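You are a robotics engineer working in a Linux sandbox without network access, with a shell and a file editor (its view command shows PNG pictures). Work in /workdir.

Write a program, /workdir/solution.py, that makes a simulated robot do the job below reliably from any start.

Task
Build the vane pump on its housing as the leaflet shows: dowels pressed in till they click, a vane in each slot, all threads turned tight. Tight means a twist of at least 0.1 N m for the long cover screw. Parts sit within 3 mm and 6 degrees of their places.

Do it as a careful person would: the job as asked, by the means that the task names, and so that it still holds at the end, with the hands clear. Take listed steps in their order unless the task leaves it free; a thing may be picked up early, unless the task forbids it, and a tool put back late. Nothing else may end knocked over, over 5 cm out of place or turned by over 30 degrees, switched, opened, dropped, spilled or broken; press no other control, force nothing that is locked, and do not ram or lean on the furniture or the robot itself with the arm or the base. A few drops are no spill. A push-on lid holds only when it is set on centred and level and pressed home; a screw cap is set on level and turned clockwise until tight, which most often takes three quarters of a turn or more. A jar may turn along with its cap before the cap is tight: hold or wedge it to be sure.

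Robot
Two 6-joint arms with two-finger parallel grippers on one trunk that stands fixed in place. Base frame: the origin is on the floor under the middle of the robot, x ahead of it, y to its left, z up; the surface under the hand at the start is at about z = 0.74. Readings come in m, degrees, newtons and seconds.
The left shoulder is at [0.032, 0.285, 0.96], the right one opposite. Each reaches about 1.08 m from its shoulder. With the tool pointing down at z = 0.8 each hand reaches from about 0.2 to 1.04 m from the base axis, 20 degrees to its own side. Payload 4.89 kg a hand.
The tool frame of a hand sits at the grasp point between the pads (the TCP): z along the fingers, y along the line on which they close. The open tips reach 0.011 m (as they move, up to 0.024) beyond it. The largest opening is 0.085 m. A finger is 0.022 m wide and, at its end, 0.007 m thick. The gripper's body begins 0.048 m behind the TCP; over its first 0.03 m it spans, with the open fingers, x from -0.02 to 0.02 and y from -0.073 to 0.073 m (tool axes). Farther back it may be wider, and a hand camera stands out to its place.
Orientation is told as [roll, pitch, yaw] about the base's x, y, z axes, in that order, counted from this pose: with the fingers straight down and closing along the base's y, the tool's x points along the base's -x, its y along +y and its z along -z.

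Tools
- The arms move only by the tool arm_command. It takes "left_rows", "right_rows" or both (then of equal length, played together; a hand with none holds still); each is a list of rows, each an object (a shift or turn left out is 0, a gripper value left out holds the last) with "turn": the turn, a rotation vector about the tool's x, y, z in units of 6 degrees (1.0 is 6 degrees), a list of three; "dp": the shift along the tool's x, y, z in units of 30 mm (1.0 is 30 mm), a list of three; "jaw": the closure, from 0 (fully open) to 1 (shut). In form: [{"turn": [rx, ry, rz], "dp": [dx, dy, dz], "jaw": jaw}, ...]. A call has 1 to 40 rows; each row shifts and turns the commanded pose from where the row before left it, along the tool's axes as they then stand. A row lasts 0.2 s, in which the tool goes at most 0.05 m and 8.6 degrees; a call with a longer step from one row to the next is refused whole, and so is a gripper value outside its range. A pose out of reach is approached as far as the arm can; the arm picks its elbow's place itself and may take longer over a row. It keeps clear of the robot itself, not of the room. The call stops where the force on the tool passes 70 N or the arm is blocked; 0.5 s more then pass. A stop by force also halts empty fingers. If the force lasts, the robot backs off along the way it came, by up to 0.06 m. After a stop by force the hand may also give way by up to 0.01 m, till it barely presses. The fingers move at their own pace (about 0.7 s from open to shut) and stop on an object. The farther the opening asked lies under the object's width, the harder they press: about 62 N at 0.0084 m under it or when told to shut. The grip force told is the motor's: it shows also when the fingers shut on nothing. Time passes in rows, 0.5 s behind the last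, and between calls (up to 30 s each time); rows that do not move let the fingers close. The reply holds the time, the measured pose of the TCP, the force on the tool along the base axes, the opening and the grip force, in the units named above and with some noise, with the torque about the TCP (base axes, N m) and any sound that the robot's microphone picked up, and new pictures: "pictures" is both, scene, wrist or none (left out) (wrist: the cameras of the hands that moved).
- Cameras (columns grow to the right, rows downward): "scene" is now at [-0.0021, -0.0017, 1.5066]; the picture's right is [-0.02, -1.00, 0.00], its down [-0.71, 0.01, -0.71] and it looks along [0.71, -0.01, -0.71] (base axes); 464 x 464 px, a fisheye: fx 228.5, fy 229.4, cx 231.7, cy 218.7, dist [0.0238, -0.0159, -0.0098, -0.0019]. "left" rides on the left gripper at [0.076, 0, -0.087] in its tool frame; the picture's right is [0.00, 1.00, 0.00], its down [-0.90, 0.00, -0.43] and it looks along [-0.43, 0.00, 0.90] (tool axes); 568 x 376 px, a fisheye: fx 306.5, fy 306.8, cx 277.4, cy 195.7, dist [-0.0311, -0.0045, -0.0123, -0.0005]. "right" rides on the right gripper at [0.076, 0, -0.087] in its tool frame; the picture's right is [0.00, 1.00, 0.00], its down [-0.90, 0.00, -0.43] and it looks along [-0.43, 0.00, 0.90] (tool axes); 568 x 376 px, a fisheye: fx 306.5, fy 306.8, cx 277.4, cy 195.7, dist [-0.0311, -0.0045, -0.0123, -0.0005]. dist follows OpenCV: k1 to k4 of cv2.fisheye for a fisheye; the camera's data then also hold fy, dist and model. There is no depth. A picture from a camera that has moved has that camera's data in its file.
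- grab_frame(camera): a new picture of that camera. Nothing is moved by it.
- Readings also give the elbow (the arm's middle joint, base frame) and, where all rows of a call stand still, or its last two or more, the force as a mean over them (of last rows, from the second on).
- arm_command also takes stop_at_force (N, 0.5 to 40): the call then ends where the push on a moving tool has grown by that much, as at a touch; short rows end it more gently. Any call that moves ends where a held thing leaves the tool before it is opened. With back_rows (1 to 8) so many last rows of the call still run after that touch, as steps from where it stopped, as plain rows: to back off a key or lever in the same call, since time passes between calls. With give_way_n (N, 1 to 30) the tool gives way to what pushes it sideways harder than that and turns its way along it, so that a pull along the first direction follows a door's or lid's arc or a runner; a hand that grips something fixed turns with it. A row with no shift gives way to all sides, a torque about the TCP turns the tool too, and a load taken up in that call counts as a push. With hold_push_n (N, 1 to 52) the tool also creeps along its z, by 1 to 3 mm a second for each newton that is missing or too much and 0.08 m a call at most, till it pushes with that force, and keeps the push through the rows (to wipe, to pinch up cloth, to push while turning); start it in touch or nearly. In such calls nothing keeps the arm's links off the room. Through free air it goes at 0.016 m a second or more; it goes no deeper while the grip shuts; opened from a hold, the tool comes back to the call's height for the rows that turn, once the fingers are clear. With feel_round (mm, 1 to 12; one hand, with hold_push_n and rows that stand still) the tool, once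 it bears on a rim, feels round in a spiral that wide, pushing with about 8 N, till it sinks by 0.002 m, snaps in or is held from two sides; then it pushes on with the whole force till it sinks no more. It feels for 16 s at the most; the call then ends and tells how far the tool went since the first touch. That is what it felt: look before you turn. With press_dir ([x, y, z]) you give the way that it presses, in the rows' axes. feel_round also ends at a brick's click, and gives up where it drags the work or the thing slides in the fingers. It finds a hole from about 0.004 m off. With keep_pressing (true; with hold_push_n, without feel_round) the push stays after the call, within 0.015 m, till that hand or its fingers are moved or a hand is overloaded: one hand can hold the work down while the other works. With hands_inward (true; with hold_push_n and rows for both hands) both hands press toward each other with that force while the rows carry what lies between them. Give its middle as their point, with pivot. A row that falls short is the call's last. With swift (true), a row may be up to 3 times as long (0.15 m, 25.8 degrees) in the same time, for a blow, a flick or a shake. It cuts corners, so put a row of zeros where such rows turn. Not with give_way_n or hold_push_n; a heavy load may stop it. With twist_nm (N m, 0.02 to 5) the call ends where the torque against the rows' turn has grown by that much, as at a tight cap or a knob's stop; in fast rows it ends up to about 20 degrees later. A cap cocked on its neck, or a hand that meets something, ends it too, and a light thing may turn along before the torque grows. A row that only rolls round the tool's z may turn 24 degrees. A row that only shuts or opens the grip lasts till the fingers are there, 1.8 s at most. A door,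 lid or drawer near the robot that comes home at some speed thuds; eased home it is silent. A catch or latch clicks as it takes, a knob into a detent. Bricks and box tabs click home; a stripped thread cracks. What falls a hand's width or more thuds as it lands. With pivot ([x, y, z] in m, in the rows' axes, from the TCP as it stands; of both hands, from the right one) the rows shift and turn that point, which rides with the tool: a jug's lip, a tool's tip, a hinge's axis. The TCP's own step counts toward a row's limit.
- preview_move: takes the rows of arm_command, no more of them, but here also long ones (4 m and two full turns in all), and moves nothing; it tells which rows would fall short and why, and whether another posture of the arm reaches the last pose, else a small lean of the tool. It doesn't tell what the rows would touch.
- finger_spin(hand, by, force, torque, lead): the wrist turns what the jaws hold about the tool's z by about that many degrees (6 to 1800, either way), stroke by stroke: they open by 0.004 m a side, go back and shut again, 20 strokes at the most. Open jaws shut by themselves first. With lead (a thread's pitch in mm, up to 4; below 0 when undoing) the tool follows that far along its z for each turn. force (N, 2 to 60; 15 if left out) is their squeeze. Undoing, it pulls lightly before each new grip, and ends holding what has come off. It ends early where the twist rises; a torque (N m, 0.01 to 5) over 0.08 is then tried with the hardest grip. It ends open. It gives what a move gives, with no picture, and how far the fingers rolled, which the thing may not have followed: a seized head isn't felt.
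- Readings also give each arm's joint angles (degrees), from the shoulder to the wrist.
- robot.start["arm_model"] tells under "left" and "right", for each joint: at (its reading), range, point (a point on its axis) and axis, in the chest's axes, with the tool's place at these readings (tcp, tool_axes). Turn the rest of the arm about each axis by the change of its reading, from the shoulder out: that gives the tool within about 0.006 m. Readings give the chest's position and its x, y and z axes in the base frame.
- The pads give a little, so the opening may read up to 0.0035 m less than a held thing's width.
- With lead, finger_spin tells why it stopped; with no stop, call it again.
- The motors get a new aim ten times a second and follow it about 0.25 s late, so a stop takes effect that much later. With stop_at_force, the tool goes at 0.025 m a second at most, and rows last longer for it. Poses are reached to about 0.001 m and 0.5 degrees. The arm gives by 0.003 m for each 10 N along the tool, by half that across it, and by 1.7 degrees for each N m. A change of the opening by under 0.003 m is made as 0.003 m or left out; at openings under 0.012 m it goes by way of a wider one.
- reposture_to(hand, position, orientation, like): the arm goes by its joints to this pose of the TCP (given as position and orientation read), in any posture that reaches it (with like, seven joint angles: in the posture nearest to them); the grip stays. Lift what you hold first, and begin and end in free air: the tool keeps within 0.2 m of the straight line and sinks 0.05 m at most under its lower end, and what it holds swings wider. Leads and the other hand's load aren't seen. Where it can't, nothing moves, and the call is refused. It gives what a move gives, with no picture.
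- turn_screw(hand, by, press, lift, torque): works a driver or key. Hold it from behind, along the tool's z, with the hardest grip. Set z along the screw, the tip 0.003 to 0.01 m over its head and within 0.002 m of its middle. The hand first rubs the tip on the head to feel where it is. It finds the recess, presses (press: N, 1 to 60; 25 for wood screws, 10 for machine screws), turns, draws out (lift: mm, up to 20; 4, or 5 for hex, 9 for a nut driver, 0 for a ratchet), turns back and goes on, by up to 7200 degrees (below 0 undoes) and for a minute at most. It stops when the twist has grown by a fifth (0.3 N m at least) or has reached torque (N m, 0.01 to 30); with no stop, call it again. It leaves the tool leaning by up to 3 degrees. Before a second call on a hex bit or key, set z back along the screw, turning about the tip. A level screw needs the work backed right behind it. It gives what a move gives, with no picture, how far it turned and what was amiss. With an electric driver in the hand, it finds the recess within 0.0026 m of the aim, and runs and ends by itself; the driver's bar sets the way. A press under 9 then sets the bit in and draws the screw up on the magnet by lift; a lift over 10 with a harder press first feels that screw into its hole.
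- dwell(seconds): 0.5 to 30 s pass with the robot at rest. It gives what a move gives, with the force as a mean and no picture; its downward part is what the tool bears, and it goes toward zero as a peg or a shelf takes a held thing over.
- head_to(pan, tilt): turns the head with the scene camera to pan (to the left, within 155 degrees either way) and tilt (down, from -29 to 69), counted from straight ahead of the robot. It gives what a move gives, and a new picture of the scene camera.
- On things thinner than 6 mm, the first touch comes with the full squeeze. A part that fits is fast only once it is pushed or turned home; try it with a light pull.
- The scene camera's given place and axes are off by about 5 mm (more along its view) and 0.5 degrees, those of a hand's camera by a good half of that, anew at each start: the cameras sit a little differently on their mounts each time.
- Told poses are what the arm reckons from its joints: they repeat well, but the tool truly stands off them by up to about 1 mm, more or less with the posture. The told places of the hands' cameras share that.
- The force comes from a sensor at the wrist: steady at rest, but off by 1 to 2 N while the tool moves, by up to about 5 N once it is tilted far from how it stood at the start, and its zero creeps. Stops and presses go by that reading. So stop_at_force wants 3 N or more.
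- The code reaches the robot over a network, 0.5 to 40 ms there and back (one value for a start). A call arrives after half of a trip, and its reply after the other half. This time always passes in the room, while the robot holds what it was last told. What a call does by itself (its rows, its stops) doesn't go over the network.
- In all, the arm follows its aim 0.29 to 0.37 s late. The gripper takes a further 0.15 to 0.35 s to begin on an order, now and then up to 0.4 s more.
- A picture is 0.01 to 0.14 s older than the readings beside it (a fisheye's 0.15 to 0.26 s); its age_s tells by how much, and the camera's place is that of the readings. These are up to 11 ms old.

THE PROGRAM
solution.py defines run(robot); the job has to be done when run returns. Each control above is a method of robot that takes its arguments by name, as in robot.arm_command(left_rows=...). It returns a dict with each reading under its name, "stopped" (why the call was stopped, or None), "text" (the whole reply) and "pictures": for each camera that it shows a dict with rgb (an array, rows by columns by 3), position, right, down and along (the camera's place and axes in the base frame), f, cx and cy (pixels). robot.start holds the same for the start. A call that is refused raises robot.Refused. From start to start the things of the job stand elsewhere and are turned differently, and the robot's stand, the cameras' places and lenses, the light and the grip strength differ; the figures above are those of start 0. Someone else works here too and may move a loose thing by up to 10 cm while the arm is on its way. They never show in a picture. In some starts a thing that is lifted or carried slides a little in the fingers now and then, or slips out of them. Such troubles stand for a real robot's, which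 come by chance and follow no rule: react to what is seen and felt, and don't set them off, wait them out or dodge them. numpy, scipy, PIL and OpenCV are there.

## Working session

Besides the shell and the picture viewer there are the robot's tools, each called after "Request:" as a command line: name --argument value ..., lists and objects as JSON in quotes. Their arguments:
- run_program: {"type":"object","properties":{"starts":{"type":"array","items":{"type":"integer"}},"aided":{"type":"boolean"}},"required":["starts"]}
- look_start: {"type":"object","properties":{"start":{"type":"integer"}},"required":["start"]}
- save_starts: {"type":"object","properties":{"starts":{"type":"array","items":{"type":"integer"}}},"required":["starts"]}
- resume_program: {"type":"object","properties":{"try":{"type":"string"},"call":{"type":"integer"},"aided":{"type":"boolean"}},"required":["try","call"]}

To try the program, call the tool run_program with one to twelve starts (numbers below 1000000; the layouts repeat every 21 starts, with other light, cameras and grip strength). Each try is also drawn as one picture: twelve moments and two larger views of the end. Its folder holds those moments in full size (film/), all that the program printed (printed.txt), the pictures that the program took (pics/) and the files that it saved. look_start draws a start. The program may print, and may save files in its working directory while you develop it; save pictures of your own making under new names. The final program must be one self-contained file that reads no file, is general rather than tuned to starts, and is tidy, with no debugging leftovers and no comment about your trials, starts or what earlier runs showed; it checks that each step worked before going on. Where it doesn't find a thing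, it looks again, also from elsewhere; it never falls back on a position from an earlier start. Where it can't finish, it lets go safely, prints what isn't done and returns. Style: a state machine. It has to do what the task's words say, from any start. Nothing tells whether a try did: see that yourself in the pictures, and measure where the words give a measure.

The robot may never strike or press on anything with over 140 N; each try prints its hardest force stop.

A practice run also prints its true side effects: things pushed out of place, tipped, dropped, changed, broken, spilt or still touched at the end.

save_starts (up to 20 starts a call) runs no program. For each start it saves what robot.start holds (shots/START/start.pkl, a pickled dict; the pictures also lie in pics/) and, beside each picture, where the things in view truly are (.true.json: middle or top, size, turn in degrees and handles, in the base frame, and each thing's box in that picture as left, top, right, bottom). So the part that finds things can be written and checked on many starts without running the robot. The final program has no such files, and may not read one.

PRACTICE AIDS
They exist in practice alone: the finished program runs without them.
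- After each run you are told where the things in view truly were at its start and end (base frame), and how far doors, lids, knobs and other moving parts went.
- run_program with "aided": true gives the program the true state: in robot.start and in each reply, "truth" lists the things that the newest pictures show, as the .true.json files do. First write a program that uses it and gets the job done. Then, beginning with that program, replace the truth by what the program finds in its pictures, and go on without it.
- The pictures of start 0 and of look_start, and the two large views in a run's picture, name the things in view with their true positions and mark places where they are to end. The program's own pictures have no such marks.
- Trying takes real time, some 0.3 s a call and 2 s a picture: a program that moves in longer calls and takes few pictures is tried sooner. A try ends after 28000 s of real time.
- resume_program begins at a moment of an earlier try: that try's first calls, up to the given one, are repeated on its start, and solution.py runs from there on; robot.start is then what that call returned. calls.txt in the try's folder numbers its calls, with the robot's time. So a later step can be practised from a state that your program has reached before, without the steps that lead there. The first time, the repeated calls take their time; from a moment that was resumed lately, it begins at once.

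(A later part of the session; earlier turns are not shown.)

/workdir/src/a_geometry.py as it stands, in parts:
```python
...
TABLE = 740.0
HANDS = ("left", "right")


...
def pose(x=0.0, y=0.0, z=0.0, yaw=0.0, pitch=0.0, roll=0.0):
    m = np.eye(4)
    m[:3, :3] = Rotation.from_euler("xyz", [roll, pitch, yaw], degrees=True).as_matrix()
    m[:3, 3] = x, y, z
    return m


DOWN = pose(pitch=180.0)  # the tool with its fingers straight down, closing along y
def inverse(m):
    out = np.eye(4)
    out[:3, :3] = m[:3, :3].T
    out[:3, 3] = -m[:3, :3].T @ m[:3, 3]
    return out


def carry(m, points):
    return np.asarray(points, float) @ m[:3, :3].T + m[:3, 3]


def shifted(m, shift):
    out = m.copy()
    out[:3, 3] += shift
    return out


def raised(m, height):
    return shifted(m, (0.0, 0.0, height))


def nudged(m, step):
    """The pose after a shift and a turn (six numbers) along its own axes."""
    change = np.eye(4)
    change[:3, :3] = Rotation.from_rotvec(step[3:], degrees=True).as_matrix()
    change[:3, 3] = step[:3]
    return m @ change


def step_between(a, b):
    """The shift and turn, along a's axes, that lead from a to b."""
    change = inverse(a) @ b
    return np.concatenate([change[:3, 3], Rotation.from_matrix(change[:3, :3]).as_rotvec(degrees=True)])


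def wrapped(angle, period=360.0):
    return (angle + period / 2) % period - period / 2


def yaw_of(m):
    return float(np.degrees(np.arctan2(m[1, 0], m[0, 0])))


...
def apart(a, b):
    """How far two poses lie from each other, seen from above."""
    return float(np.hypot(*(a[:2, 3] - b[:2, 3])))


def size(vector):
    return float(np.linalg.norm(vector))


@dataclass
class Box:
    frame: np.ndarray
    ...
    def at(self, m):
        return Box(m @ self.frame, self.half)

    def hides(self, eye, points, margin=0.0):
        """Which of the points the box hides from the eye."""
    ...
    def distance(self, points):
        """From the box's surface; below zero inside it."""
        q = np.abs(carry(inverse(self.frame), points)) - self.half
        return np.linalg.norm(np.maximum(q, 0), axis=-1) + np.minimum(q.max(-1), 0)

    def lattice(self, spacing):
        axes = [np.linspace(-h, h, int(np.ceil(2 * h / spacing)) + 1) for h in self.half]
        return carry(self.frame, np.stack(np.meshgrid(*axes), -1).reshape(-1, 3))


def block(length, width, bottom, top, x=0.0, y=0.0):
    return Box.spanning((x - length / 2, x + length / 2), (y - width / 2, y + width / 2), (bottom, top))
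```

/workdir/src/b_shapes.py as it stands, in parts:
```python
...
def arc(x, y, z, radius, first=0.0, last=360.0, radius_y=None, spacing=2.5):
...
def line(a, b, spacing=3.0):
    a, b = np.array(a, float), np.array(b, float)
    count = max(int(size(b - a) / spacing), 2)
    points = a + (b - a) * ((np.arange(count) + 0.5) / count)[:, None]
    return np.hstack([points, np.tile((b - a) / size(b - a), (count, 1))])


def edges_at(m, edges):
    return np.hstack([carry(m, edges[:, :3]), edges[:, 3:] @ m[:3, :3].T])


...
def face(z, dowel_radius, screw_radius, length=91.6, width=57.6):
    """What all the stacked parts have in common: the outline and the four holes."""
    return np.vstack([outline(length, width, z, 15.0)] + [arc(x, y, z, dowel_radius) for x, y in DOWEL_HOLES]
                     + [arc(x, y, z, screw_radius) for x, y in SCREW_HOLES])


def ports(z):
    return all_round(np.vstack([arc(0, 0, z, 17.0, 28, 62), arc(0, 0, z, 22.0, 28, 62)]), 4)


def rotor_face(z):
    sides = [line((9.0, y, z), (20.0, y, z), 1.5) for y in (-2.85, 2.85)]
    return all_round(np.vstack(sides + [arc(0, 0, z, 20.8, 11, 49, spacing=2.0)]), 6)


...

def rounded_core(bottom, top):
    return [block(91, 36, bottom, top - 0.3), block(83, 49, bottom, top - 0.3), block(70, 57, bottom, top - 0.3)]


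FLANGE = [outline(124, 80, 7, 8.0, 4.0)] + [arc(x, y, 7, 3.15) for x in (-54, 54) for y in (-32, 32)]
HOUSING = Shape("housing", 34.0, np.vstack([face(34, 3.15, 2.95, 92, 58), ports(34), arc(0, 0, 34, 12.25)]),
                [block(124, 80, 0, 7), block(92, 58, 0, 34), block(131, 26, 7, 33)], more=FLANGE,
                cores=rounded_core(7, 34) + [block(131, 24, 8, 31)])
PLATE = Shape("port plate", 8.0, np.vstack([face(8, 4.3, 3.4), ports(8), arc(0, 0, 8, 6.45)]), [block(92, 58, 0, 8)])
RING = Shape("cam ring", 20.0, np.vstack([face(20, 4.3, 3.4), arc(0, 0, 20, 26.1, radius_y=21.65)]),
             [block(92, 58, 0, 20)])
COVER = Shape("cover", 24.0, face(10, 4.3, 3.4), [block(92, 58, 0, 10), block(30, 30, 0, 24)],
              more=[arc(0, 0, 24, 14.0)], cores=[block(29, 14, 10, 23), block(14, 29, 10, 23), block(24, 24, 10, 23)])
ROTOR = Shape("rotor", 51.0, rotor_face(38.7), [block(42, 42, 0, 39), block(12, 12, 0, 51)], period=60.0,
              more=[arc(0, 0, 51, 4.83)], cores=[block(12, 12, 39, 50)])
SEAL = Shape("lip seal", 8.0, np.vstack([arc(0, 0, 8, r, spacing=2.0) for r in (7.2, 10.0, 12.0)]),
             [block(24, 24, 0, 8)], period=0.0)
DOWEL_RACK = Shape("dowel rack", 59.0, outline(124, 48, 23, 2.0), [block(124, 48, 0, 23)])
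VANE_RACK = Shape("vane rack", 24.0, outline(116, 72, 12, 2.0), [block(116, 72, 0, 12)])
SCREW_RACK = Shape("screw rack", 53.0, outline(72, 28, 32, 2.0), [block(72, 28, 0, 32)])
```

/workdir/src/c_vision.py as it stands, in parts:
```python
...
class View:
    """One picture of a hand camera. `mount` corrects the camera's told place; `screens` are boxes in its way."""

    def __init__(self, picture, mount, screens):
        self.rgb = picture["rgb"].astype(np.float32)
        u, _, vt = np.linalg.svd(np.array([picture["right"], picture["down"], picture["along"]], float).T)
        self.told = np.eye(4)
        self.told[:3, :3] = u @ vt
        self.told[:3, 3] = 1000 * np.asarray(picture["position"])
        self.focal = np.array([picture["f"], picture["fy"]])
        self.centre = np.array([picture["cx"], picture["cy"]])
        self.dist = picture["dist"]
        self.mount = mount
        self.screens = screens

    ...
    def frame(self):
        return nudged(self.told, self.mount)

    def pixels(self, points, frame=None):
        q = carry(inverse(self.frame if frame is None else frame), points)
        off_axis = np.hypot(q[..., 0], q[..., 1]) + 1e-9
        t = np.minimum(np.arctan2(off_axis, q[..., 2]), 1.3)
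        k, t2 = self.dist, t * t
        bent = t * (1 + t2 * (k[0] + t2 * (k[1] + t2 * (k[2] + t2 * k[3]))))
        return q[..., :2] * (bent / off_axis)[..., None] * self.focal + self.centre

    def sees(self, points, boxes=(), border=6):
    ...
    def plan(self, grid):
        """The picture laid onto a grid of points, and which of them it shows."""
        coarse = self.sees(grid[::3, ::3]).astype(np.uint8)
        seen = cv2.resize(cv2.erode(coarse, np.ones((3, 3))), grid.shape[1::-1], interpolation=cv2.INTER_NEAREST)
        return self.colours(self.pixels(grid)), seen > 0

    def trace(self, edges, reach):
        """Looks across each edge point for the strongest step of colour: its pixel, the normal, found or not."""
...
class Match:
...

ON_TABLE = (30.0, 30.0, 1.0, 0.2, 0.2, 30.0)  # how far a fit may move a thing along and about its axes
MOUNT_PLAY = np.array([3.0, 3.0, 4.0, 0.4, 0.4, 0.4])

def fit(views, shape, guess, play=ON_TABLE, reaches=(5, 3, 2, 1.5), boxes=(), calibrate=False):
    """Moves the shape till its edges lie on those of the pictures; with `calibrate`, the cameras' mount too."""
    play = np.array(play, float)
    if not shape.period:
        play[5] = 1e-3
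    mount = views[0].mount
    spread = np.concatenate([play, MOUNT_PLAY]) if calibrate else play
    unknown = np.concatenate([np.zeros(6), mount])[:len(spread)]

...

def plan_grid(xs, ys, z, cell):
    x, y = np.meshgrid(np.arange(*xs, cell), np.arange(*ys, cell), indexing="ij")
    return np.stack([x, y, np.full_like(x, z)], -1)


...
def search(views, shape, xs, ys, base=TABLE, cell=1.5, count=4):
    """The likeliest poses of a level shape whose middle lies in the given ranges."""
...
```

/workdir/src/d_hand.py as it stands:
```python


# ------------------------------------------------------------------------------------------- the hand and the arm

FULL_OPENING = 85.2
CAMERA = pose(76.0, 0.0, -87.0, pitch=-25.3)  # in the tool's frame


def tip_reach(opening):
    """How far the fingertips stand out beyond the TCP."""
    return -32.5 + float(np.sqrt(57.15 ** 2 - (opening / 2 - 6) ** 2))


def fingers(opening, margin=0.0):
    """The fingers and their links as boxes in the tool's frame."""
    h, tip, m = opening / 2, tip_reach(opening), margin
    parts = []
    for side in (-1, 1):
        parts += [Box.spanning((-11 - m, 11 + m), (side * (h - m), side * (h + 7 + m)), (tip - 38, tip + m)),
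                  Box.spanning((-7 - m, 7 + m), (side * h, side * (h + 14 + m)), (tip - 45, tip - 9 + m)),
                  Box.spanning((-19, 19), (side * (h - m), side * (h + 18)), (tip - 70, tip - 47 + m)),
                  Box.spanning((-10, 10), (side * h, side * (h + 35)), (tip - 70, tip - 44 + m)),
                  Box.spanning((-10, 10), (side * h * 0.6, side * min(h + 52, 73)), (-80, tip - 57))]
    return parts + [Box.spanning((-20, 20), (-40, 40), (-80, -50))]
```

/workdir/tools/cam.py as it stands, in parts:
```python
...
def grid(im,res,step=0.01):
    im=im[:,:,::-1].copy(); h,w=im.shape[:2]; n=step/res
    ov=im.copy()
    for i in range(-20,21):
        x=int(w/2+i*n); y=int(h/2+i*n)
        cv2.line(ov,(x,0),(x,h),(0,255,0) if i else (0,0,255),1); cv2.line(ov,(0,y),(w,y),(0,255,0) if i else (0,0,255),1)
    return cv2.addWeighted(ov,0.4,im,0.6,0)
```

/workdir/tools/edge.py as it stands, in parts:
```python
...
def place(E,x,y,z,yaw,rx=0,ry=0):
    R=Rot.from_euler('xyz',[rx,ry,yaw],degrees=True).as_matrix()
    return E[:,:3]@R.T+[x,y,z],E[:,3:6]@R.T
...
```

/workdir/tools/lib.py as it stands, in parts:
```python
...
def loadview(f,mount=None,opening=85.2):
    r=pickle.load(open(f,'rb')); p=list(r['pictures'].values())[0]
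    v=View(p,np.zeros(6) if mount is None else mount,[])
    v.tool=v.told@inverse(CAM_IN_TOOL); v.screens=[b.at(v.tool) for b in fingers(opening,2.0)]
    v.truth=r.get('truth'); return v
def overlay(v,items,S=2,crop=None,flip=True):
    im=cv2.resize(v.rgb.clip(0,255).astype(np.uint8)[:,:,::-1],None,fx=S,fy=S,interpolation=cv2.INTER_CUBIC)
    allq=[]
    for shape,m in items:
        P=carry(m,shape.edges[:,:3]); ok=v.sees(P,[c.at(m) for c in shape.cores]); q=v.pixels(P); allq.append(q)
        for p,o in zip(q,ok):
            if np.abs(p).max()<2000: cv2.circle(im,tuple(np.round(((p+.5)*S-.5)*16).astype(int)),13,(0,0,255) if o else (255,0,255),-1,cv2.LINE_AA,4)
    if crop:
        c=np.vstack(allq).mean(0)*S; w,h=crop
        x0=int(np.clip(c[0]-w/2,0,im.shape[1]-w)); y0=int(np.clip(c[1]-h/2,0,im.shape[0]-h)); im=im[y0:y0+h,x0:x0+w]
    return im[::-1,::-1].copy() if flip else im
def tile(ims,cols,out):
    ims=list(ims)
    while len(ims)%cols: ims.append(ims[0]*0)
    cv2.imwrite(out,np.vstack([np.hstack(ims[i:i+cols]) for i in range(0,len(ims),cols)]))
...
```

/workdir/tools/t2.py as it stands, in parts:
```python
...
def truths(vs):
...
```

View /workdir/view/a.png

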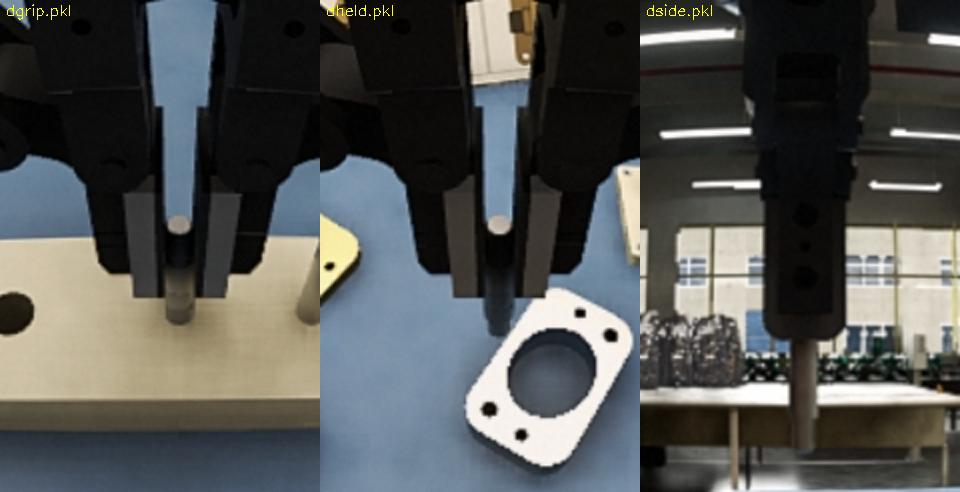

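View /workdir/view/b.png

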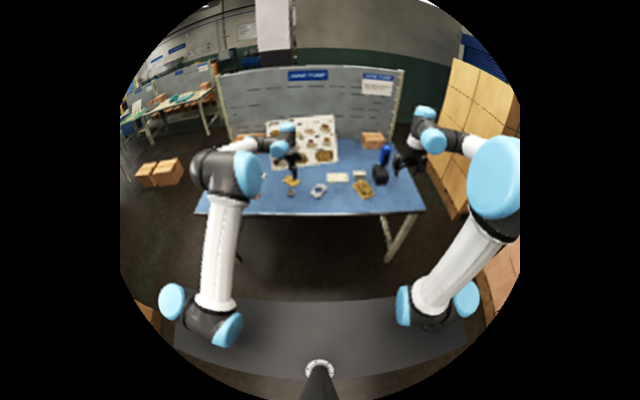

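```bash
cd /workdir/src; python - <<'EOF'
s=open('b_shapes.py').read()
a=s.index("@dataclass\nclass Shape:"); b=s.index("def rounded_core")
s=s[:a]+'''def cuboid(length, width, top, bottom):
    uprights = [line((x, y, bottom), (x, y, top), 1.5)
                for x in (-length / 2, length / 2) for y in (-width / 2, width / 2)]
    return np.vstack(uprights + [outline(length, width, bottom, 0.3, 1.0)])


@dataclass
class Rod:
    """An upright cylinder on a shape's axis. Its outline depends on where it is seen from."""
    radius: float
    bottom: float
    top: float
    foot: bool = False  # whether its lower rim stands out
    crown: bool = False  # whether its upper rim does

    def outline(self, eye):
        toward = np.degrees(np.arctan2(eye[1], eye[0]))
        spread = np.degrees(np.arccos(min(self.radius / (np.hypot(eye[0], eye[1]) + 1e-9), 1.0)))
        edges = [edges_at(pose(yaw=toward + turn), line((self.radius, 0, self.bottom), (self.radius, 0, self.top), 2.0))
                 for turn in (-spread, spread)]
        if self.foot:
            edges.append(arc(0, 0, self.bottom, self.radius, toward - 80, toward + 80, spacing=1.2))
        if self.crown:
            edges.append(arc(0, 0, self.top, self.radius, toward + 100, toward + 260, spacing=1.2))
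        return np.vstack(edges)


@dataclass(eq=False)
class Shape:
    name: str
    face: np.ndarray  # the edges in the plane by which it is searched for
    solids: list  # boxes that hold all of it
    period: float = 180.0  # it looks the same after this turn; 0 if it is round
    more: list = field(default_factory=list)  # edges in other planes
    rods: list = field(default_factory=list)
    cores: list = field(default_factory=list)  # boxes inside it that hide some of its own edges

    def __post_init__(self):
        self.edges = np.vstack([self.face] + self.more)
        self.radius = float(np.hypot(self.edges[:, 0], self.edges[:, 1]).max())
        self.height = max(box.frame[2, 3] + box.half[2] for box in self.solids)

    def seen_from(self, eye):
        return np.vstack([self.edges] + [rod.outline(eye) for rod in self.rods])


'''+'''def rounded_core(bottom, top):
    return [block(91, 36, bottom, top - 0.3), block(83, 49, bottom, top - 0.3), block(70, 57, bottom, top - 0.3)]


def round_core(radius, bottom, top):
    return [block(1.8 * radius, 0.8 * radius, bottom, top - 0.3).at(pose(yaw=yaw)) for yaw in (0, 45, 90, 135)]


FLANGE = [outline(124, 80, 7, 8.0, 4.0)] + [arc(x, y, 7, 3.15) for x in (-54, 54) for y in (-32, 32)]
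HOUSING = Shape("housing", np.vstack([face(34, 3.15, 2.95, 92, 58), ports(34), arc(0, 0, 34, 12.25)]),
                [block(124, 80, 0, 7), block(92, 58, 0, 34), block(131, 26, 7, 33)], more=FLANGE,
                cores=rounded_core(7, 34) + [block(131, 24, 8, 31)])
PLATE = Shape("port plate", np.vstack([face(8, 4.3, 3.4), ports(8), arc(0, 0, 8, 6.45)]), [block(92, 58, 0, 8)])
RING = Shape("cam ring", np.vstack([face(20, 4.3, 3.4), arc(0, 0, 20, 26.1, radius_y=21.65)]), [block(92, 58, 0, 20)])
COVER = Shape("cover", face(10, 4.3, 3.4), [block(92, 58, 0, 10), block(30, 30, 0, 24)],
              more=[arc(0, 0, 24, 14.0)], cores=round_core(14, 10, 24))
ROTOR = Shape("rotor", rotor_face(38.7), [block(42, 42, 19, 38.7), block(12, 12, 0, 51)], period=60.0,
              more=[arc(0, 0, 51, 4.83)], cores=round_core(6, 38.7, 50))
SEAL = Shape("lip seal", np.vstack([arc(0, 0, 8, r, spacing=2.0) for r in (7.2, 10.0)]), [block(24, 24, 0, 8)],
             period=0.0, rods=[Rod(12.0, 0.0, 8.0, foot=True, crown=True)])
DOWEL = Shape("dowel", arc(0, 0, 46, 2.7, spacing=1.0), [block(8, 8, 0, 46)], period=0.0,
              rods=[Rod(4.0, 10.0, 44.7, foot=True), Rod(3.0, 0.5, 5.0, foot=True)])
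VANE = Shape("vane", outline(12, 5, 20, 0.3, 1.0), [block(12, 5, 0, 20)], more=[cuboid(12, 5, 20, 0)],
             cores=[block(11.6, 4.6, 0.2, 19.8)])
SCREW = Shape("screw", arc(0, 0, 48, 5.25, spacing=1.0), [block(11, 11, 45, 49), block(6, 6, 0, 49)], period=0.0,
              rods=[Rod(2.7, 0.5, 42.0, foot=True)], cores=round_core(4.5, 45, 47.5))
DOWEL_RACK = Shape("dowel rack", outline(124, 48, 23, 4.0), [block(124, 48, 0, 23)])
VANE_RACK = Shape("vane rack", outline(116, 72, 12, 4.0), [block(116, 72, 0, 12)])
SCREW_RACK = Shape("screw rack", outline(73, 28.5, 32, 4.5), [block(73, 29, 0, 32)])
DRIVER = Shape("driver in its stand", outline(105, 70, 70, 1.0), [block(105, 70, 0, 70), block(46, 60, 70, 120),
                                                                   block(44, 44, 70, 228)], cores=[block(42, 42, 85, 226)])
'''
open('b_shapes.py','w').write(s)

s=open('c_vision.py').read()
s=s.replace('''    def __init__(self, picture, mount, screens):''','''    def __init__(self, picture, mount, level, screens):''')
s=s.replace('''1000 * np.asarray(picture["position"])''','''1000 * np.asarray(picture["position"]) - (0.0, 0.0, level)''')
a=s.index("def fit("); b=s.index("def plan_grid")
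s=s[:a]+'''def fit(views, shape, guess, play=ON_TABLE, reaches=(5, 3, 2, 1.5), boxes=(), pivot=np.eye(4), calibrate=False):
    """Moves the shape about `pivot` till its edges lie on the pictures'; with `calibrate`, the camera's mount too."""
    mount = views[0].mount
    spread = np.concatenate([play, MOUNT_PLAY] if calibrate else [play])
    unknown = np.concatenate([np.zeros(6), mount])[:len(spread)]
    start, back = guess @ pivot, inverse(pivot)

    def misses(x, traces):
        m = nudged(start, x[:6]) @ back
        return np.concatenate([
            ((view.pixels(carry(m, points), nudged(view.told, x[6:]) if calibrate else None) - uv) * normal).sum(1)
            for view, points, uv, normal in traces])

    for reach in reaches:
        m = nudged(start, unknown[:6]) @ back
        cores = [core.at(m) for core in shape.cores] + list(boxes)
        traces, in_view, seen_best = [], 0, 0.0
        for view in views:
            own = shape.seen_from(carry(inverse(m), view.frame[:3, 3]))
            edges = edges_at(m, own)
            seen = view.sees(edges[:, :3], cores)
            if seen.sum() >= 6:
                uv, normal, found = view.trace(edges[seen], reach)
                traces.append((view, own[seen][found, :3], uv[found], normal[found]))
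                in_view, seen_best = in_view + seen.sum(), max(seen_best, seen.mean())
        if sum(len(trace[1]) for trace in traces) < 6:
            return Match(guess, 0.0, seen_best)
        miss = misses(unknown, traces)
        slopes = np.stack([(misses(unknown + 0.01 * e, traces) - miss) / 0.01 for e in np.eye(len(spread))], 1)
        change = np.zeros(len(spread))
        for _ in range(6):
            weight = 1 / (1 + ((miss + slopes @ change) / (0.3 * reach)) ** 2) ** 2
            normal_matrix = slopes.T @ (slopes * weight[:, None]) + np.diag(spread ** -2.0)
            change = -np.linalg.solve(normal_matrix, slopes.T @ (weight * miss) + unknown / spread ** 2)
        unknown = unknown + change
        if calibrate:
            mount[:] = unknown[6:]
    m = nudged(start, unknown[:6]) @ back
    if not shape.period:
        m = m @ pose(yaw=-step_between(guess, m)[5])
    return Match(m, (np.abs(miss + slopes @ change) < 0.7).sum() / in_view, seen_best)


'''+s[b:]
s=s.replace("ON_TABLE = (30.0, 30.0, 1.0, 0.2, 0.2, 30.0)","ON_TABLE = (30.0, 30.0, 0.3, 0.05, 0.05, 30.0)")
open('c_vision.py','w').write(s)

s=open('d_hand.py').read()
s=s.replace('CAMERA = pose(76.0, 0.0, -87.0, pitch=-25.3)  # in the tool\'s frame\n','UPPER_ARM, FOREARM = 425.0, 392.0\nLONGEST_STRETCH = 808.0  # from the shoulder to the wrist, with the elbow still a little bent\n')
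s+='''

def hand_balls(opening):
    """The hand as balls (x, y, z, radius) in the tool's frame."""
    h, tip = opening / 2, tip_reach(opening)
    balls = [(80, 0, -100, 30), (45, 0, -112, 26), (0, 0, -110, 44), (0, 0, -150, 44), (0, 0, -195, 44)]
    for side in (-1, 1):
        balls += [(x, side * (h + y), tip - z, 1.5) for x in (-11, -4, 4, 11) for y in (0.5, 7) for z in (0, 9, 22, 36)]
        balls += [(x, side * (h + 14), tip - z, 1.5) for x in (-7, 7) for z in (9, 22, 36)]
        balls += [(0, side * (h + 16), tip - 62, 23), (0, side * min(h + 36, 56), -72, 22), (0, side * 18, -78, 30)]
    return np.array(balls, float)


@dataclass
class Posture:
    """How an arm stands to bring its tool to a pose."""
    stretch: float
    heading: float
    twist: float  # of the last joint
    balls: np.ndarray

    @staticmethod
    def of(side, tool):
        shoulder = np.array([60.0, 420.0 * side, 960.0])
        hand = tool[:3, 3] - 242 * tool[:3, 2]
        x, y, _ = hand - shoulder
        heading = np.arctan2(y, x) + side * np.arcsin(134 / max(np.hypot(x, y), 140))
        ahead, across = np.array([np.cos(heading), np.sin(heading), 0]), np.array([-np.sin(heading), np.cos(heading), 0])
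        link = np.cross(tool[:3, 2], across)
        link /= size(link)
        wrist = hand - 100 * link
        outer = wrist + 127 * side * across
        along, up = (wrist - shoulder) @ ahead, wrist[2] - shoulder[2]
        stretch = float(np.hypot(along, up))
        lift = np.arctan2(up, along) + np.arccos(min((stretch ** 2 + UPPER_ARM ** 2 - FOREARM ** 2)
                                                     / (2 * stretch * UPPER_ARM), 1.0))
        elbow = shoulder + UPPER_ARM * (np.cos(lift) * ahead + (0, 0, np.sin(lift)))
        centres = np.vstack([np.linspace(hand, wrist, 4), np.linspace(wrist, outer, 4), np.linspace(outer, elbow, 10)])
        twist = np.degrees(np.arctan2(-tool[:3, 1] @ link, -tool[:3, 0] @ link))
        return Posture(stretch, float(np.degrees(heading)), float(twist), np.c_[centres, np.full(len(centres), 50.0)])

    @property
    def possible(self):
        return self.stretch < LONGEST_STRETCH and abs(self.twist) < 165


def backed(tool, distance):
    return nudged(tool, (0.0, 0.0, -distance, 0.0, 0.0, 0.0))


class Arm:
    """One arm with its gripper and camera, moved by poses instead of rows."""

    def __init__(self, robot, hand):
        self.robot, self.hand = robot, hand
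        self.side = 1 if hand == "left" else -1
        self.mount = np.zeros(6)  # how the camera sits off its told place
        self.level = 0.0  # how far the told heights lie over the true ones
        self.held = None
        self.read(robot.start)
        self.take_aim()

    def read(self, reply):
        roll, pitch, yaw = reply[f"{self.hand}_orientation"]
        x, y, z = 1000 * np.array(reply[f"{self.hand}_position"])
        self.at = pose(x, y, z - self.level, yaw, pitch, roll) @ DOWN
        self.opening = 1000 * reply[f"{self.hand}_opening"]
        self.force = np.array(reply[f"{self.hand}_contact_force"])
        self.reply = reply

    def take_aim(self):
        """After a stop the arm aims about where it stands; the next landings tell more exactly where."""
        self.aim, self.landings = self.at, 1

    def posture(self, tool):
        return Posture.of(self.side, tool)

    def between(self, a, b, stride=40.0, turn=7.0):
        """Poses along a straight way, turning the way that keeps the last joint off its stops."""
        tilts, yaws = [], []
        for m in (a, b):
            axis = np.cross((0, 0, -1), m[:3, 2])
            tilts.append(axis / (size(axis) + 1e-12) * np.degrees(np.arccos(np.clip(-m[2, 2], -1, 1))))
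            upright = Rotation.from_rotvec(-tilts[-1], degrees=True).as_matrix() @ m[:3, :3] @ DOWN[:3, :3]
            heading = self.posture(m).heading
            yaws.append(heading + wrapped(yaw_of(upright) - heading))
        count = int(max(size(b[:3, 3] - a[:3, 3]) / stride, np.hypot(size(tilts[1] - tilts[0]), yaws[1] - yaws[0]) / turn))
        way = []
        for t in np.linspace(0, 1, count + 2)[1:]:
            m = nudged(pose(*(a[:3, 3] + t * (b[:3, 3] - a[:3, 3]))), (0, 0, 0, *(tilts[0] + t * (tilts[1] - tilts[0]))))
            way.append(m @ pose(yaw=yaws[0] + t * (yaws[1] - yaws[0])) @ DOWN)
        return way

    def play(self, way, opening=None, **options):
        """Runs through the poses, a row for each. False if the robot stopped on the way."""
        rows = []
        for m in way:
            step = step_between(self.aim, m)
            rows.append({"dp": (step[:3] / 30).tolist(), "turn": (step[3:] / 6).tolist()})
            self.aim = m
        if opening is not None:
            rows[0]["jaw"] = float(np.clip(1 - opening / FULL_OPENING, 0, 1))
        for first in range(0, len(rows), 40):
            self.read(self.robot.arm_command(**{f"{self.hand}_rows": rows[first:first + 40]}, **options))
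            if self.reply["stopped"]:
                self.take_aim()
                return False
        return True

    def move(self, *stops, opening=None, stride=40.0):
        """Goes through free air by way of the poses."""
        way = []
        for stop in stops:
            way += self.between(way[-1] if way else self.aim, stop, stride) + [stop]
        if not self.play(way, opening):
            raise Setback(f"the {self.hand} arm was stopped: {self.reply['stopped']}")
        self.landings += 1
        self.aim = nudged(self.aim, step_between(self.aim, self.at) / self.landings)

    def settle(self, target, within=0.3, tries=6, tip=30.0):
        """Lands on the pose anew till the point `tip` ahead of the TCP lies close to its place."""
        def miss():
            return size((carry(self.at, (0, 0, tip)) - carry(target, (0, 0, tip)))[:2])

        if size(step_between(self.aim, target)) > 0.3:
            self.move(raised(target, 4.0), target)
        for attempt in range(tries):
            if miss() < within * (1 + attempt / tries):
                break
            self.move(shifted(target, (2.5 * np.cos(2.4 * attempt), 2.5 * np.sin(2.4 * attempt), 4.0)), target)
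        trace(f"   settle {attempt} miss {miss():.2f} {np.round(step_between(target, self.at), 2)}")  # dev

    def feel(self, shift, force=5.0, stride=3.0):
        """Shifts the tool till it touches something. False if it went all the way without."""
        goal = shifted(self.aim, shift)
        return not self.play(self.between(self.aim, goal, stride), stop_at_force=force)

    def grip(self, opening):
        self.play([self.aim], opening)

    def look(self):
        picture = self.robot.grab_frame(camera=self.hand)["pictures"][self.hand]
        return View(picture, self.mount, self.level, [box.at(self.at) for box in fingers(self.opening, 1.5)])
'''
open('d_hand.py','w').write(s)

s=open('a_geometry.py').read()
s=s.replace('''HANDS = ("left", "right")
''','''

class Setback(Exception):
    """A step did not work out; the job looks at the bench again and goes on from what it finds."""
''')
open('a_geometry.py','w').write(s)
EOF
cat > e_bench.py <<'EOF'


# --------------------------------------------------------------------------------------------------- the bench

BENCH_X, BENCH_Y = (590.0, 1190.0), (-640.0, 640.0)  # where things are searched for
TALLEST = TABLE + 280.0  # anything unknown on the bench is taken to be this high


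@dataclass(eq=False)
class Thing:
    shape: Shape
    pose: np.ndarray
    place: np.ndarray = None  # its pose in the housing's frame, once it is built in
    grip: np.ndarray = None  # the tool's pose in its frame, while it is held

    def boxes(self):
        return [box.at(self.pose) for box in self.shape.solids]


class Bench:
    """What is known to stand on the bench, and how far a hand keeps off it."""
    CELL = 5.0

    def __init__(self):
        self.things = []
        self.grid = plan_grid((450.0, 1350.0), (-800.0, 800.0), TABLE, self.CELL)
        self.room = np.full(self.grid.shape[:2], 1000.0)  # the distance to the nearest unknown thing
        self.top = np.ones(self.grid.shape[:2])  # the distance to the nearest place that is not bench top

    def all(self, shape):
        return [thing for thing in self.things if thing.shape is shape]

    def one(self, shape):
        return next(iter(self.all(shape)), None)

    def boxes(self, ignore=()):
        return [box for thing in self.things if thing not in ignore and thing.grip is None for box in thing.boxes()]

    def chart(self, views):
        """Marks as taken whatever is neither the top's own colour nor a known thing."""
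        known = [Box(box.frame, box.half + 9) for box in self.boxes()]
        bare, other, hidden = (np.zeros(self.grid.shape[:2], bool) for _ in range(3))
        around = np.min([box.distance(self.grid) for box in known], 0) < 60
        for view in views:
            image, seen = view.plan(self.grid)
            behind = np.any([box.hides(view.frame[:3, 3], self.grid) for box in known], 0)
            hue = image[..., ::2] / (image.sum(-1, keepdims=True) + 1)
            if (seen & around & ~behind).sum() > 200:
                usual = np.median(hue[seen & around & ~behind], 0)
                like = np.linalg.norm(hue - usual, axis=-1) < 0.65 * size(usual - 1 / 3) + 0.01
                bare |= seen & ~behind & like
                other |= seen & ~behind & ~like
                hidden |= behind
        top = (bare | hidden & ~other).astype(np.uint8)
        top = cv2.morphologyEx(cv2.morphologyEx(top, cv2.MORPH_OPEN, np.ones((3, 3))), cv2.MORPH_CLOSE, np.ones((4, 4)))
        _, labels, stats, _ = cv2.connectedComponentsWithStats(top)
        top = (labels == 1 + stats[1:, cv2.CC_STAT_AREA].argmax()).astype(np.uint8)
        between_sides = (np.cumsum(top, 1) > 0) & (np.cumsum(top[:, ::-1], 1)[:, ::-1] > 0)
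        far = self.grid[..., 0] > 1000
        taken = (top == 0) & (np.cumsum(top, 0) > 12) & (between_sides | far)
        taken = cv2.morphologyEx(taken.astype(np.uint8), cv2.MORPH_OPEN, np.ones((4, 4)))
        self.room = self.CELL * cv2.distanceTransform(1 - taken, cv2.DIST_L2, 5)
        self.top = self.CELL * cv2.distanceTransform(top, cv2.DIST_L2, 5)

    def cells(self, points):
        index = np.round((points[..., :2] - self.grid[0, 0, :2]) / self.CELL).astype(int)
        return tuple(np.clip(index[..., i], 0, self.room.shape[i] - 1) for i in (0, 1))

    def clearance(self, balls, ignore=()):
        centres, radii = balls[:, :3], balls[:, 3]
        unknown = np.hypot(self.room[self.cells(centres)], np.maximum(centres[:, 2] - TALLEST, 0))
        gaps = [unknown - 5, centres[:, 2] - TABLE + 1.2] + [box.distance(centres) for box in self.boxes(ignore)]
        return float((np.min(gaps, 0) - radii).min())

    def allows(self, arm, way, opening, ignore=(), margin=0.0, load=()):
        """Whether the arm can take all these poses without touching anything; `load` are more balls on the tool."""
        hand = np.vstack([hand_balls(opening), *load])
        balls = []
        for tool in way:
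            posture = arm.posture(tool)
            if not posture.possible:
                return False
            balls += [posture.balls, np.c_[carry(tool, hand[:, :3]), hand[:, 3]]]
        return self.clearance(np.vstack(balls), ignore) > margin

    def route(self, arm, goal, opening):
        """The stops of a clear way to the pose, or None."""
        start, load = arm.aim, []
        if arm.held:
            points = np.vstack([box.at(inverse(arm.held.grip)).lattice(12.0) for box in arm.held.shape.solids])
            load = [np.c_[points, np.zeros(len(points))]]

        def over(m, height, draw_in):
            toward = np.array([60.0, 420.0 * arm.side, m[2, 3]]) - m[:3, 3]
            return shifted(m, draw_in * toward / size(toward) + (0, 0, max(height - m[2, 3], 0)))

        routes = [[goal]] + [[over(start, height, a), over(goal, height, b), goal]
                             for a, b in ((0, 0), (0, 60), (60, 0), (60, 60), (150, 150))
                             for height in (TABLE + 130, TABLE + 190, TABLE + 270, TABLE + 340)]
        for stops in routes:
            way = [m for a, b in zip([start] + stops, stops) for m in arm.between(a, b, 12.0, 6.0)]
            inner = [m for m in way if min(size(m[:3, 3] - end[:3, 3]) for end in (start, goal)) > 30]
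            if self.allows(arm, way, opening, margin=-1.0, load=load) and (
                    not inner or self.allows(arm, inner, opening, margin=10.0, load=load)):
                return [b for a, b in zip([start] + stops, stops) if b is goal or size(step_between(a, b)) > 1]
        return None
EOF
cd ../tools; python - <<'EOF'
s=open('lib.py').read()
s=s.replace("else mount,[])","else mount,0.0,[])").replace("P=carry(m,shape.edges[:,:3])","P=carry(m,shape.seen_from(carry(inverse(m),v.frame[:3,3]))[:,:3])")
s=s.replace("_src=","trace=lambda *a,**k: None\n_src=",1)
open('lib.py','w').write(s)
EOF
cat > t4.py <<'EOF'
from lib import *
from t2 import truths
SH=(HOUSING,PLATE,RING,COVER,ROTOR,SEAL,DOWEL_RACK,VANE_RACK,SCREW_RACK,DRIVER)
out={}
for s in range(12):
    vs=[loadview('/workdir/runs/008_start%d/sv%d.pkl'%(s,i)) for i in range(8)]
    T=truths(vs); T[DRIVER.name]=shifted(T['screw rack'],(-20,-120,0))@pose(yaw=-90)
    res=[]
    for sh in SH:
        for gi,(g,ys) in enumerate(((vs[:4],(-100,640)),(vs[4:],(-640,100)))):
            for sc,m in search(g,sh,BENCH_X,ys):
                f=fit(g,sh,m,reaches=(3,2,1.5),play=(10,10,3,.2,.2,10))
                res.append((sh.name,gi,sc,f.support,f.seen,f.pose,apart(f.pose,T[sh.name])))
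    out[s]=(T,res)
pickle.dump(out,open('cands.pkl','wb'))
for sh in SH:
    print('%-12s'%sh.name[:12],end=' ')
    for s,(T,res) in out.items():
        r=[x for x in res if x[0]==sh.name]; good=max([x[2] for x in r if x[6]<12]+[0])
        bad=[x for x in r if x[6]>=12]; free=[x for x in bad if all(apart(x[5],m)>45 for m in T.values())]
        print('%2d/%2d/%2d'%(100*good,100*max(x[2] for x in bad),100*max([x[2] for x in free]+[0])),end=' ')
    print()
EOF
time python t4.py
```

```text
housing      50/48/25 61/40/21 37/35/22 53/31/20 52/45/23 72/48/25 50/35/23 62/39/22 50/47/20 51/40/20 45/29/20 35/42/22 
port plate   69/50/22 79/62/ 0 58/64/19 62/56/19 83/61/ 0 61/46/ 0 40/53/19 82/53/17 66/63/ 0 82/59/20 66/64/17 71/60/19 
cam ring     73/37/20 77/41/ 0 52/44/19 61/38/20 82/48/18 69/43/26 52/44/20 82/39/19 85/48/ 0 76/48/21 54/38/ 0 71/47/21 
cover        62/61/24 80/76/24 83/61/24 73/51/25 78/79/ 0 61/68/27 72/64/26 56/77/24 83/58/26 76/78/25 78/56/26 76/71/24 
rotor        62/22/21 75/24/24 36/26/26 53/21/21 74/26/26 62/24/24 67/26/19 59/23/23 58/23/23 62/25/23 51/25/25 55/22/19 
lip seal     75/39/35 79/44/38 56/50/50 71/47/47 81/47/47 76/44/44 79/43/43 79/43/38 82/44/37 76/44/35 76/40/37 79/43/42 
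dowel rack   71/44/42 89/44/44 58/46/46 55/44/44 85/47/36 68/44/42 53/44/42 89/43/41 76/45/43 80/48/46 71/44/44 77/44/44 
vane rack    80/43/43 81/44/44 85/36/36 80/43/43 83/38/38 73/42/42 79/42/42 61/40/40 85/42/42 82/43/42 72/42/42 74/44/44 
screw rack   80/44/44 79/49/49 83/52/52 77/47/47 82/48/48 60/56/56 74/43/42 59/48/48 81/51/51 77/52/52 74/45/45 75/46/46 
driver in it 40/53/44 43/48/44 41/54/49 39/57/45 39/57/49  0/48/44  0/49/49  0/45/45 47/48/48  0/55/47 52/47/47 57/63/45 
real	2m27.645s
user	2m24.056s
sys	0m7.127s
```

```bash
cd /workdir/tools; cat > t5.py <<'EOF'
from lib import *
out=pickle.load(open('cands.pkl','rb'))
rows=[]
for s,sh in ((2,PLATE),(6,PLATE),(2,HOUSING),(11,HOUSING),(2,ROTOR)):
    T,res=out[s]; m=T[sh.name]
    vs=[loadview('/workdir/runs/008_start%d/sv%d.pkl'%(s,i)) for i in range(8)]
    G=plan_grid((m[0,3]-70,m[0,3]+70),(m[1,3]-70,m[1,3]+70),740+sh.face[0,2],1.0); row=[]
    for v in vs:
        im,seen=v.plan(G); im=im.clip(0,255).astype(np.uint8)[:,:,::-1].copy(); im[~seen]//=3; row.append(im[::-1,::-1])
    rows+=row
tile(rows,8,'/workdir/view/a.png')
EOF
python t5.py
```

```text
(no output)
```

View /workdir/view/a.png

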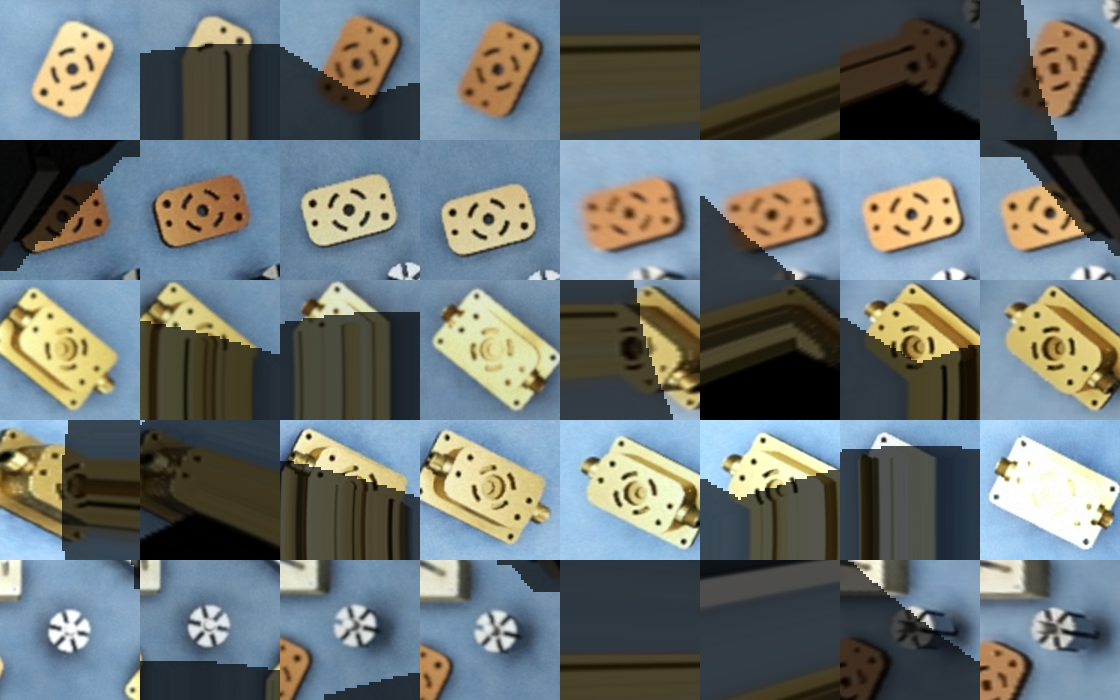

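```bash
cd /workdir/tools; cat > t6.py <<'EOF'
from lib import *
out=pickle.load(open('cands.pkl','rb'))
for s in (6,2,0):
    T,res=out[s]
    vs=[loadview('/workdir/runs/008_start%d/sv%d.pkl'%(s,i)) for i in range(8)]
    for i,v in enumerate(vs):
        p=list(pickle.load(open('/workdir/runs/008_start%d/sv%d.pkl'%(s,i),'rb'))['pictures'].values())[0]
        o=[]
        for sh in (PLATE,RING,COVER,VANE_RACK):
            g=search([v],sh,T[sh.name][0,3]+np.array([-20,20]),T[sh.name][1,3]+np.array([-20,20]),count=1)
            if g and g[0][0]>0.5:
                f=fit([v],sh,g[0][1],reaches=(3,2,1.5),play=(10,10,10,.2,.2,10)); o.append('%s %s'%(sh.name[:5],np.round(f.pose[:3,3]-T[sh.name][:3,3],1)))
        print(s,i,np.round(v.told[:3,3],1),np.round(Rotation.from_matrix((v.tool@DOWN)[:3,:3]).as_euler('xyz',True),1),p['age_s'],' '.join(o))
    print([ (v.focal,v.centre) for v in vs[::4]])
EOF
python t6.py; cat ../runs/008_start6/calls.txt | head -12
```

```text
6 0 [ 738.9  360.4 1129.2] [ 0.1 17.7 -0.1] 0.229 cam r [-1.   2.6 -5.7]
6 1 [ 759.6  360.1 1129.1] [  0.1 -12.1  -0.2] 0.238 port  [  2.6   1.  -10.3]
6 2 [ 759.5  100.  1128.9] [  0.2 -12.1  -0.2] 0.247 port  [ 1.9  1.  -6.6] vane  [ 2.3  1.7 -9.2]
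6 3 [ 738.4  100.6 1129.3] [-0.  15.5 -0.2] 0.225 port  [ -5.4   2.  -11.4] cam r [-3.9  1.  -5.8] cover [ -7.1   6.4 -10.5] vane  [ -6.2   2.5 -13.5]
6 4 [ 739.1 -360.3 1130.6] [ 0.1 17.7  0.1] 0.159 port  [-4.3  0.2 -0.2] cover [-5.2 -2.4  9. ]
6 5 [ 759.  -360.3 1130. ] [ -0.1 -12.4   0.1] 0.169 port  [-5.1 -1.3 -1.2] cover [-6.  -2.7  6.7] vane  [-6.  -3.9  2.5]
6 6 [ 759.3 -120.1 1129.8] [ -0.1 -12.3   0.1] 0.177 port  [-5.6 -3.2  1.9] cover [-5.8 -0.7  4.1] vane  [-6.4 -2.2  4.2]
6 7 [ 739.2 -120.3 1130.8] [ 0.1 17.9  0.1] 0.187 port  [-5.  -3.2  3.8] cam r [-4.  -4.8  4.8] cover [-4.3 -0.5  7.7] vane  [-5.8 -2.1  7.7]
[(array([306.5, 306.8]), array([277.4, 195.7])), (array([306.5, 306.8]), array([277.4, 195.7]))]
2 0 [ 739.2  359.3 1128.9] [ 0.1 17.6  0. ] 0.181 port  [ 0.6 -2.2 -4.9] vane  [-1.9  4.7 -4.6]
2 1 [ 759.9  360.  1128.9] [ -0.  -12.4  -0. ] 0.201 cam r [ 1.8  1.3 -2.4] vane  [ 1.4  7.9 -0.6]
2 2 [ 760.1   99.7 1129.2] [ -0.  -12.4  -0. ] 0.188 port  [ 4.9 -2.9 -6. ] cam r [ 1.5 -3.6 -0.5] vane  [ 2.6  1.  -2.9]
2 3 [ 739.1  100.4 1129.4] [ 0.  15.6 -0.1] 0.178 port  [ 0.2 -1.3 -9.3] cover [-0.6  1.6 -7.6] vane  [-2.6  1.6 -6.5]
2 4 [ 739.5 -359.6 1130.7] [-0.1 17.7 -0.1] 0.232 cover [ 2.2 -4.2  2.7] vane  [ 0.9 -4.1  2.9]
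2 5 [ 759.8 -360.5 1129.9] [ -0.  -12.2  -0.1] 0.239 vane  [ 1.1 -4.6  1. ]
2 6 [ 759.9 -120.1 1130.4] [ -0.1 -12.2  -0.1] 0.226 cam r [ 0.9 -5.   3.3] vane  [ 0.8 -3.5  3.3]
2 7 [ 739.6 -120.4 1129.9] [ 0.1 17.7 -0.1] 0.233 cam r [-0.2 -4.8  2.6] cover [ 2.  -3.2  2.9] vane  [ 0.7 -3.6  2.2]
[(array([306.5, 306.8]), array([277.4, 195.7])), (array([306.5, 306.8]), array([277.4, 195.7]))]
0 0 [ 738.8  359.7 1129.2] [-0.1 17.9 -0.1] 0.262 port  [-0.3 -6.1 -2.9] cam r [ 0.5 -4.  -0.1] cover [-0.9 -3.4  1.9] vane  [ 0.3 -2.7  0.3]
0 1 [ 759.8  360.6 1128.8] [ -0.1 -12.1  -0.2] 0.237 cover [ 1.5 -5.3 -0.9]
0 2 [ 759.1  100.3 1129.4] [ -0.1 -12.1  -0.1] 0.235 cover [ 1.3 -6.6 -0.9] vane  [ 1.8 -5.1 -0.7]
0 3 [ 738.3  100.5 1129.5] [-0.1 15.7 -0.2] 0.259 port  [-2.  -3.9 -6.8] cam r [-1.  -3.  -0.8] cover [-2.5 -5.1 -1.4] vane  [-1.2 -2.6 -2. ]
0 4 [ 740.1 -360.6 1130.4] [ 0.1 18.   0.2] 0.163 cam r [-3.8 -0.8  6.5] cover [-4.2 -1.6  6.3] vane  [-4.2 -1.4  4.9]
0 5 [ 760.1 -360.3 1130.5] [ -0.2 -12.1   0.2] 0.171 vane  [-5.  -1.9  4.2]
0 6 [ 759.4 -119.6 1130.1] [ -0.2 -12.    0.2] 0.179 cover [-6.7 -2.9  5.8] vane  [-5.2 -0.5  3.2]
0 7 [ 739.3 -120.6 1130.6] [ 0.  18.1  0.1] 0.177 port  [-4.6  2.1  2.8] cam r [-4.1 -1.8  8.3] cover [-5.3 -3.6  6.8] vane  [-3.8 -0.9  2. ]
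[(array([306.5, 306.8]), array([277.4, 195.7])), (array([306.5, 306.8]), array([277.4, 195.7]))]
1 2.1 s arm_command
2 4.2 s arm_command
3 4.2 s grab_frame
4 6.2 s arm_command
5 6.2 s grab_frame
6 8.5 s arm_command
7 8.6 s grab_frame
8 10.1 s arm_command
9 10.1 s grab_frame
10 13.4 s arm_command
11 15.8 s arm_command
12 15.8 s grab_frame
```

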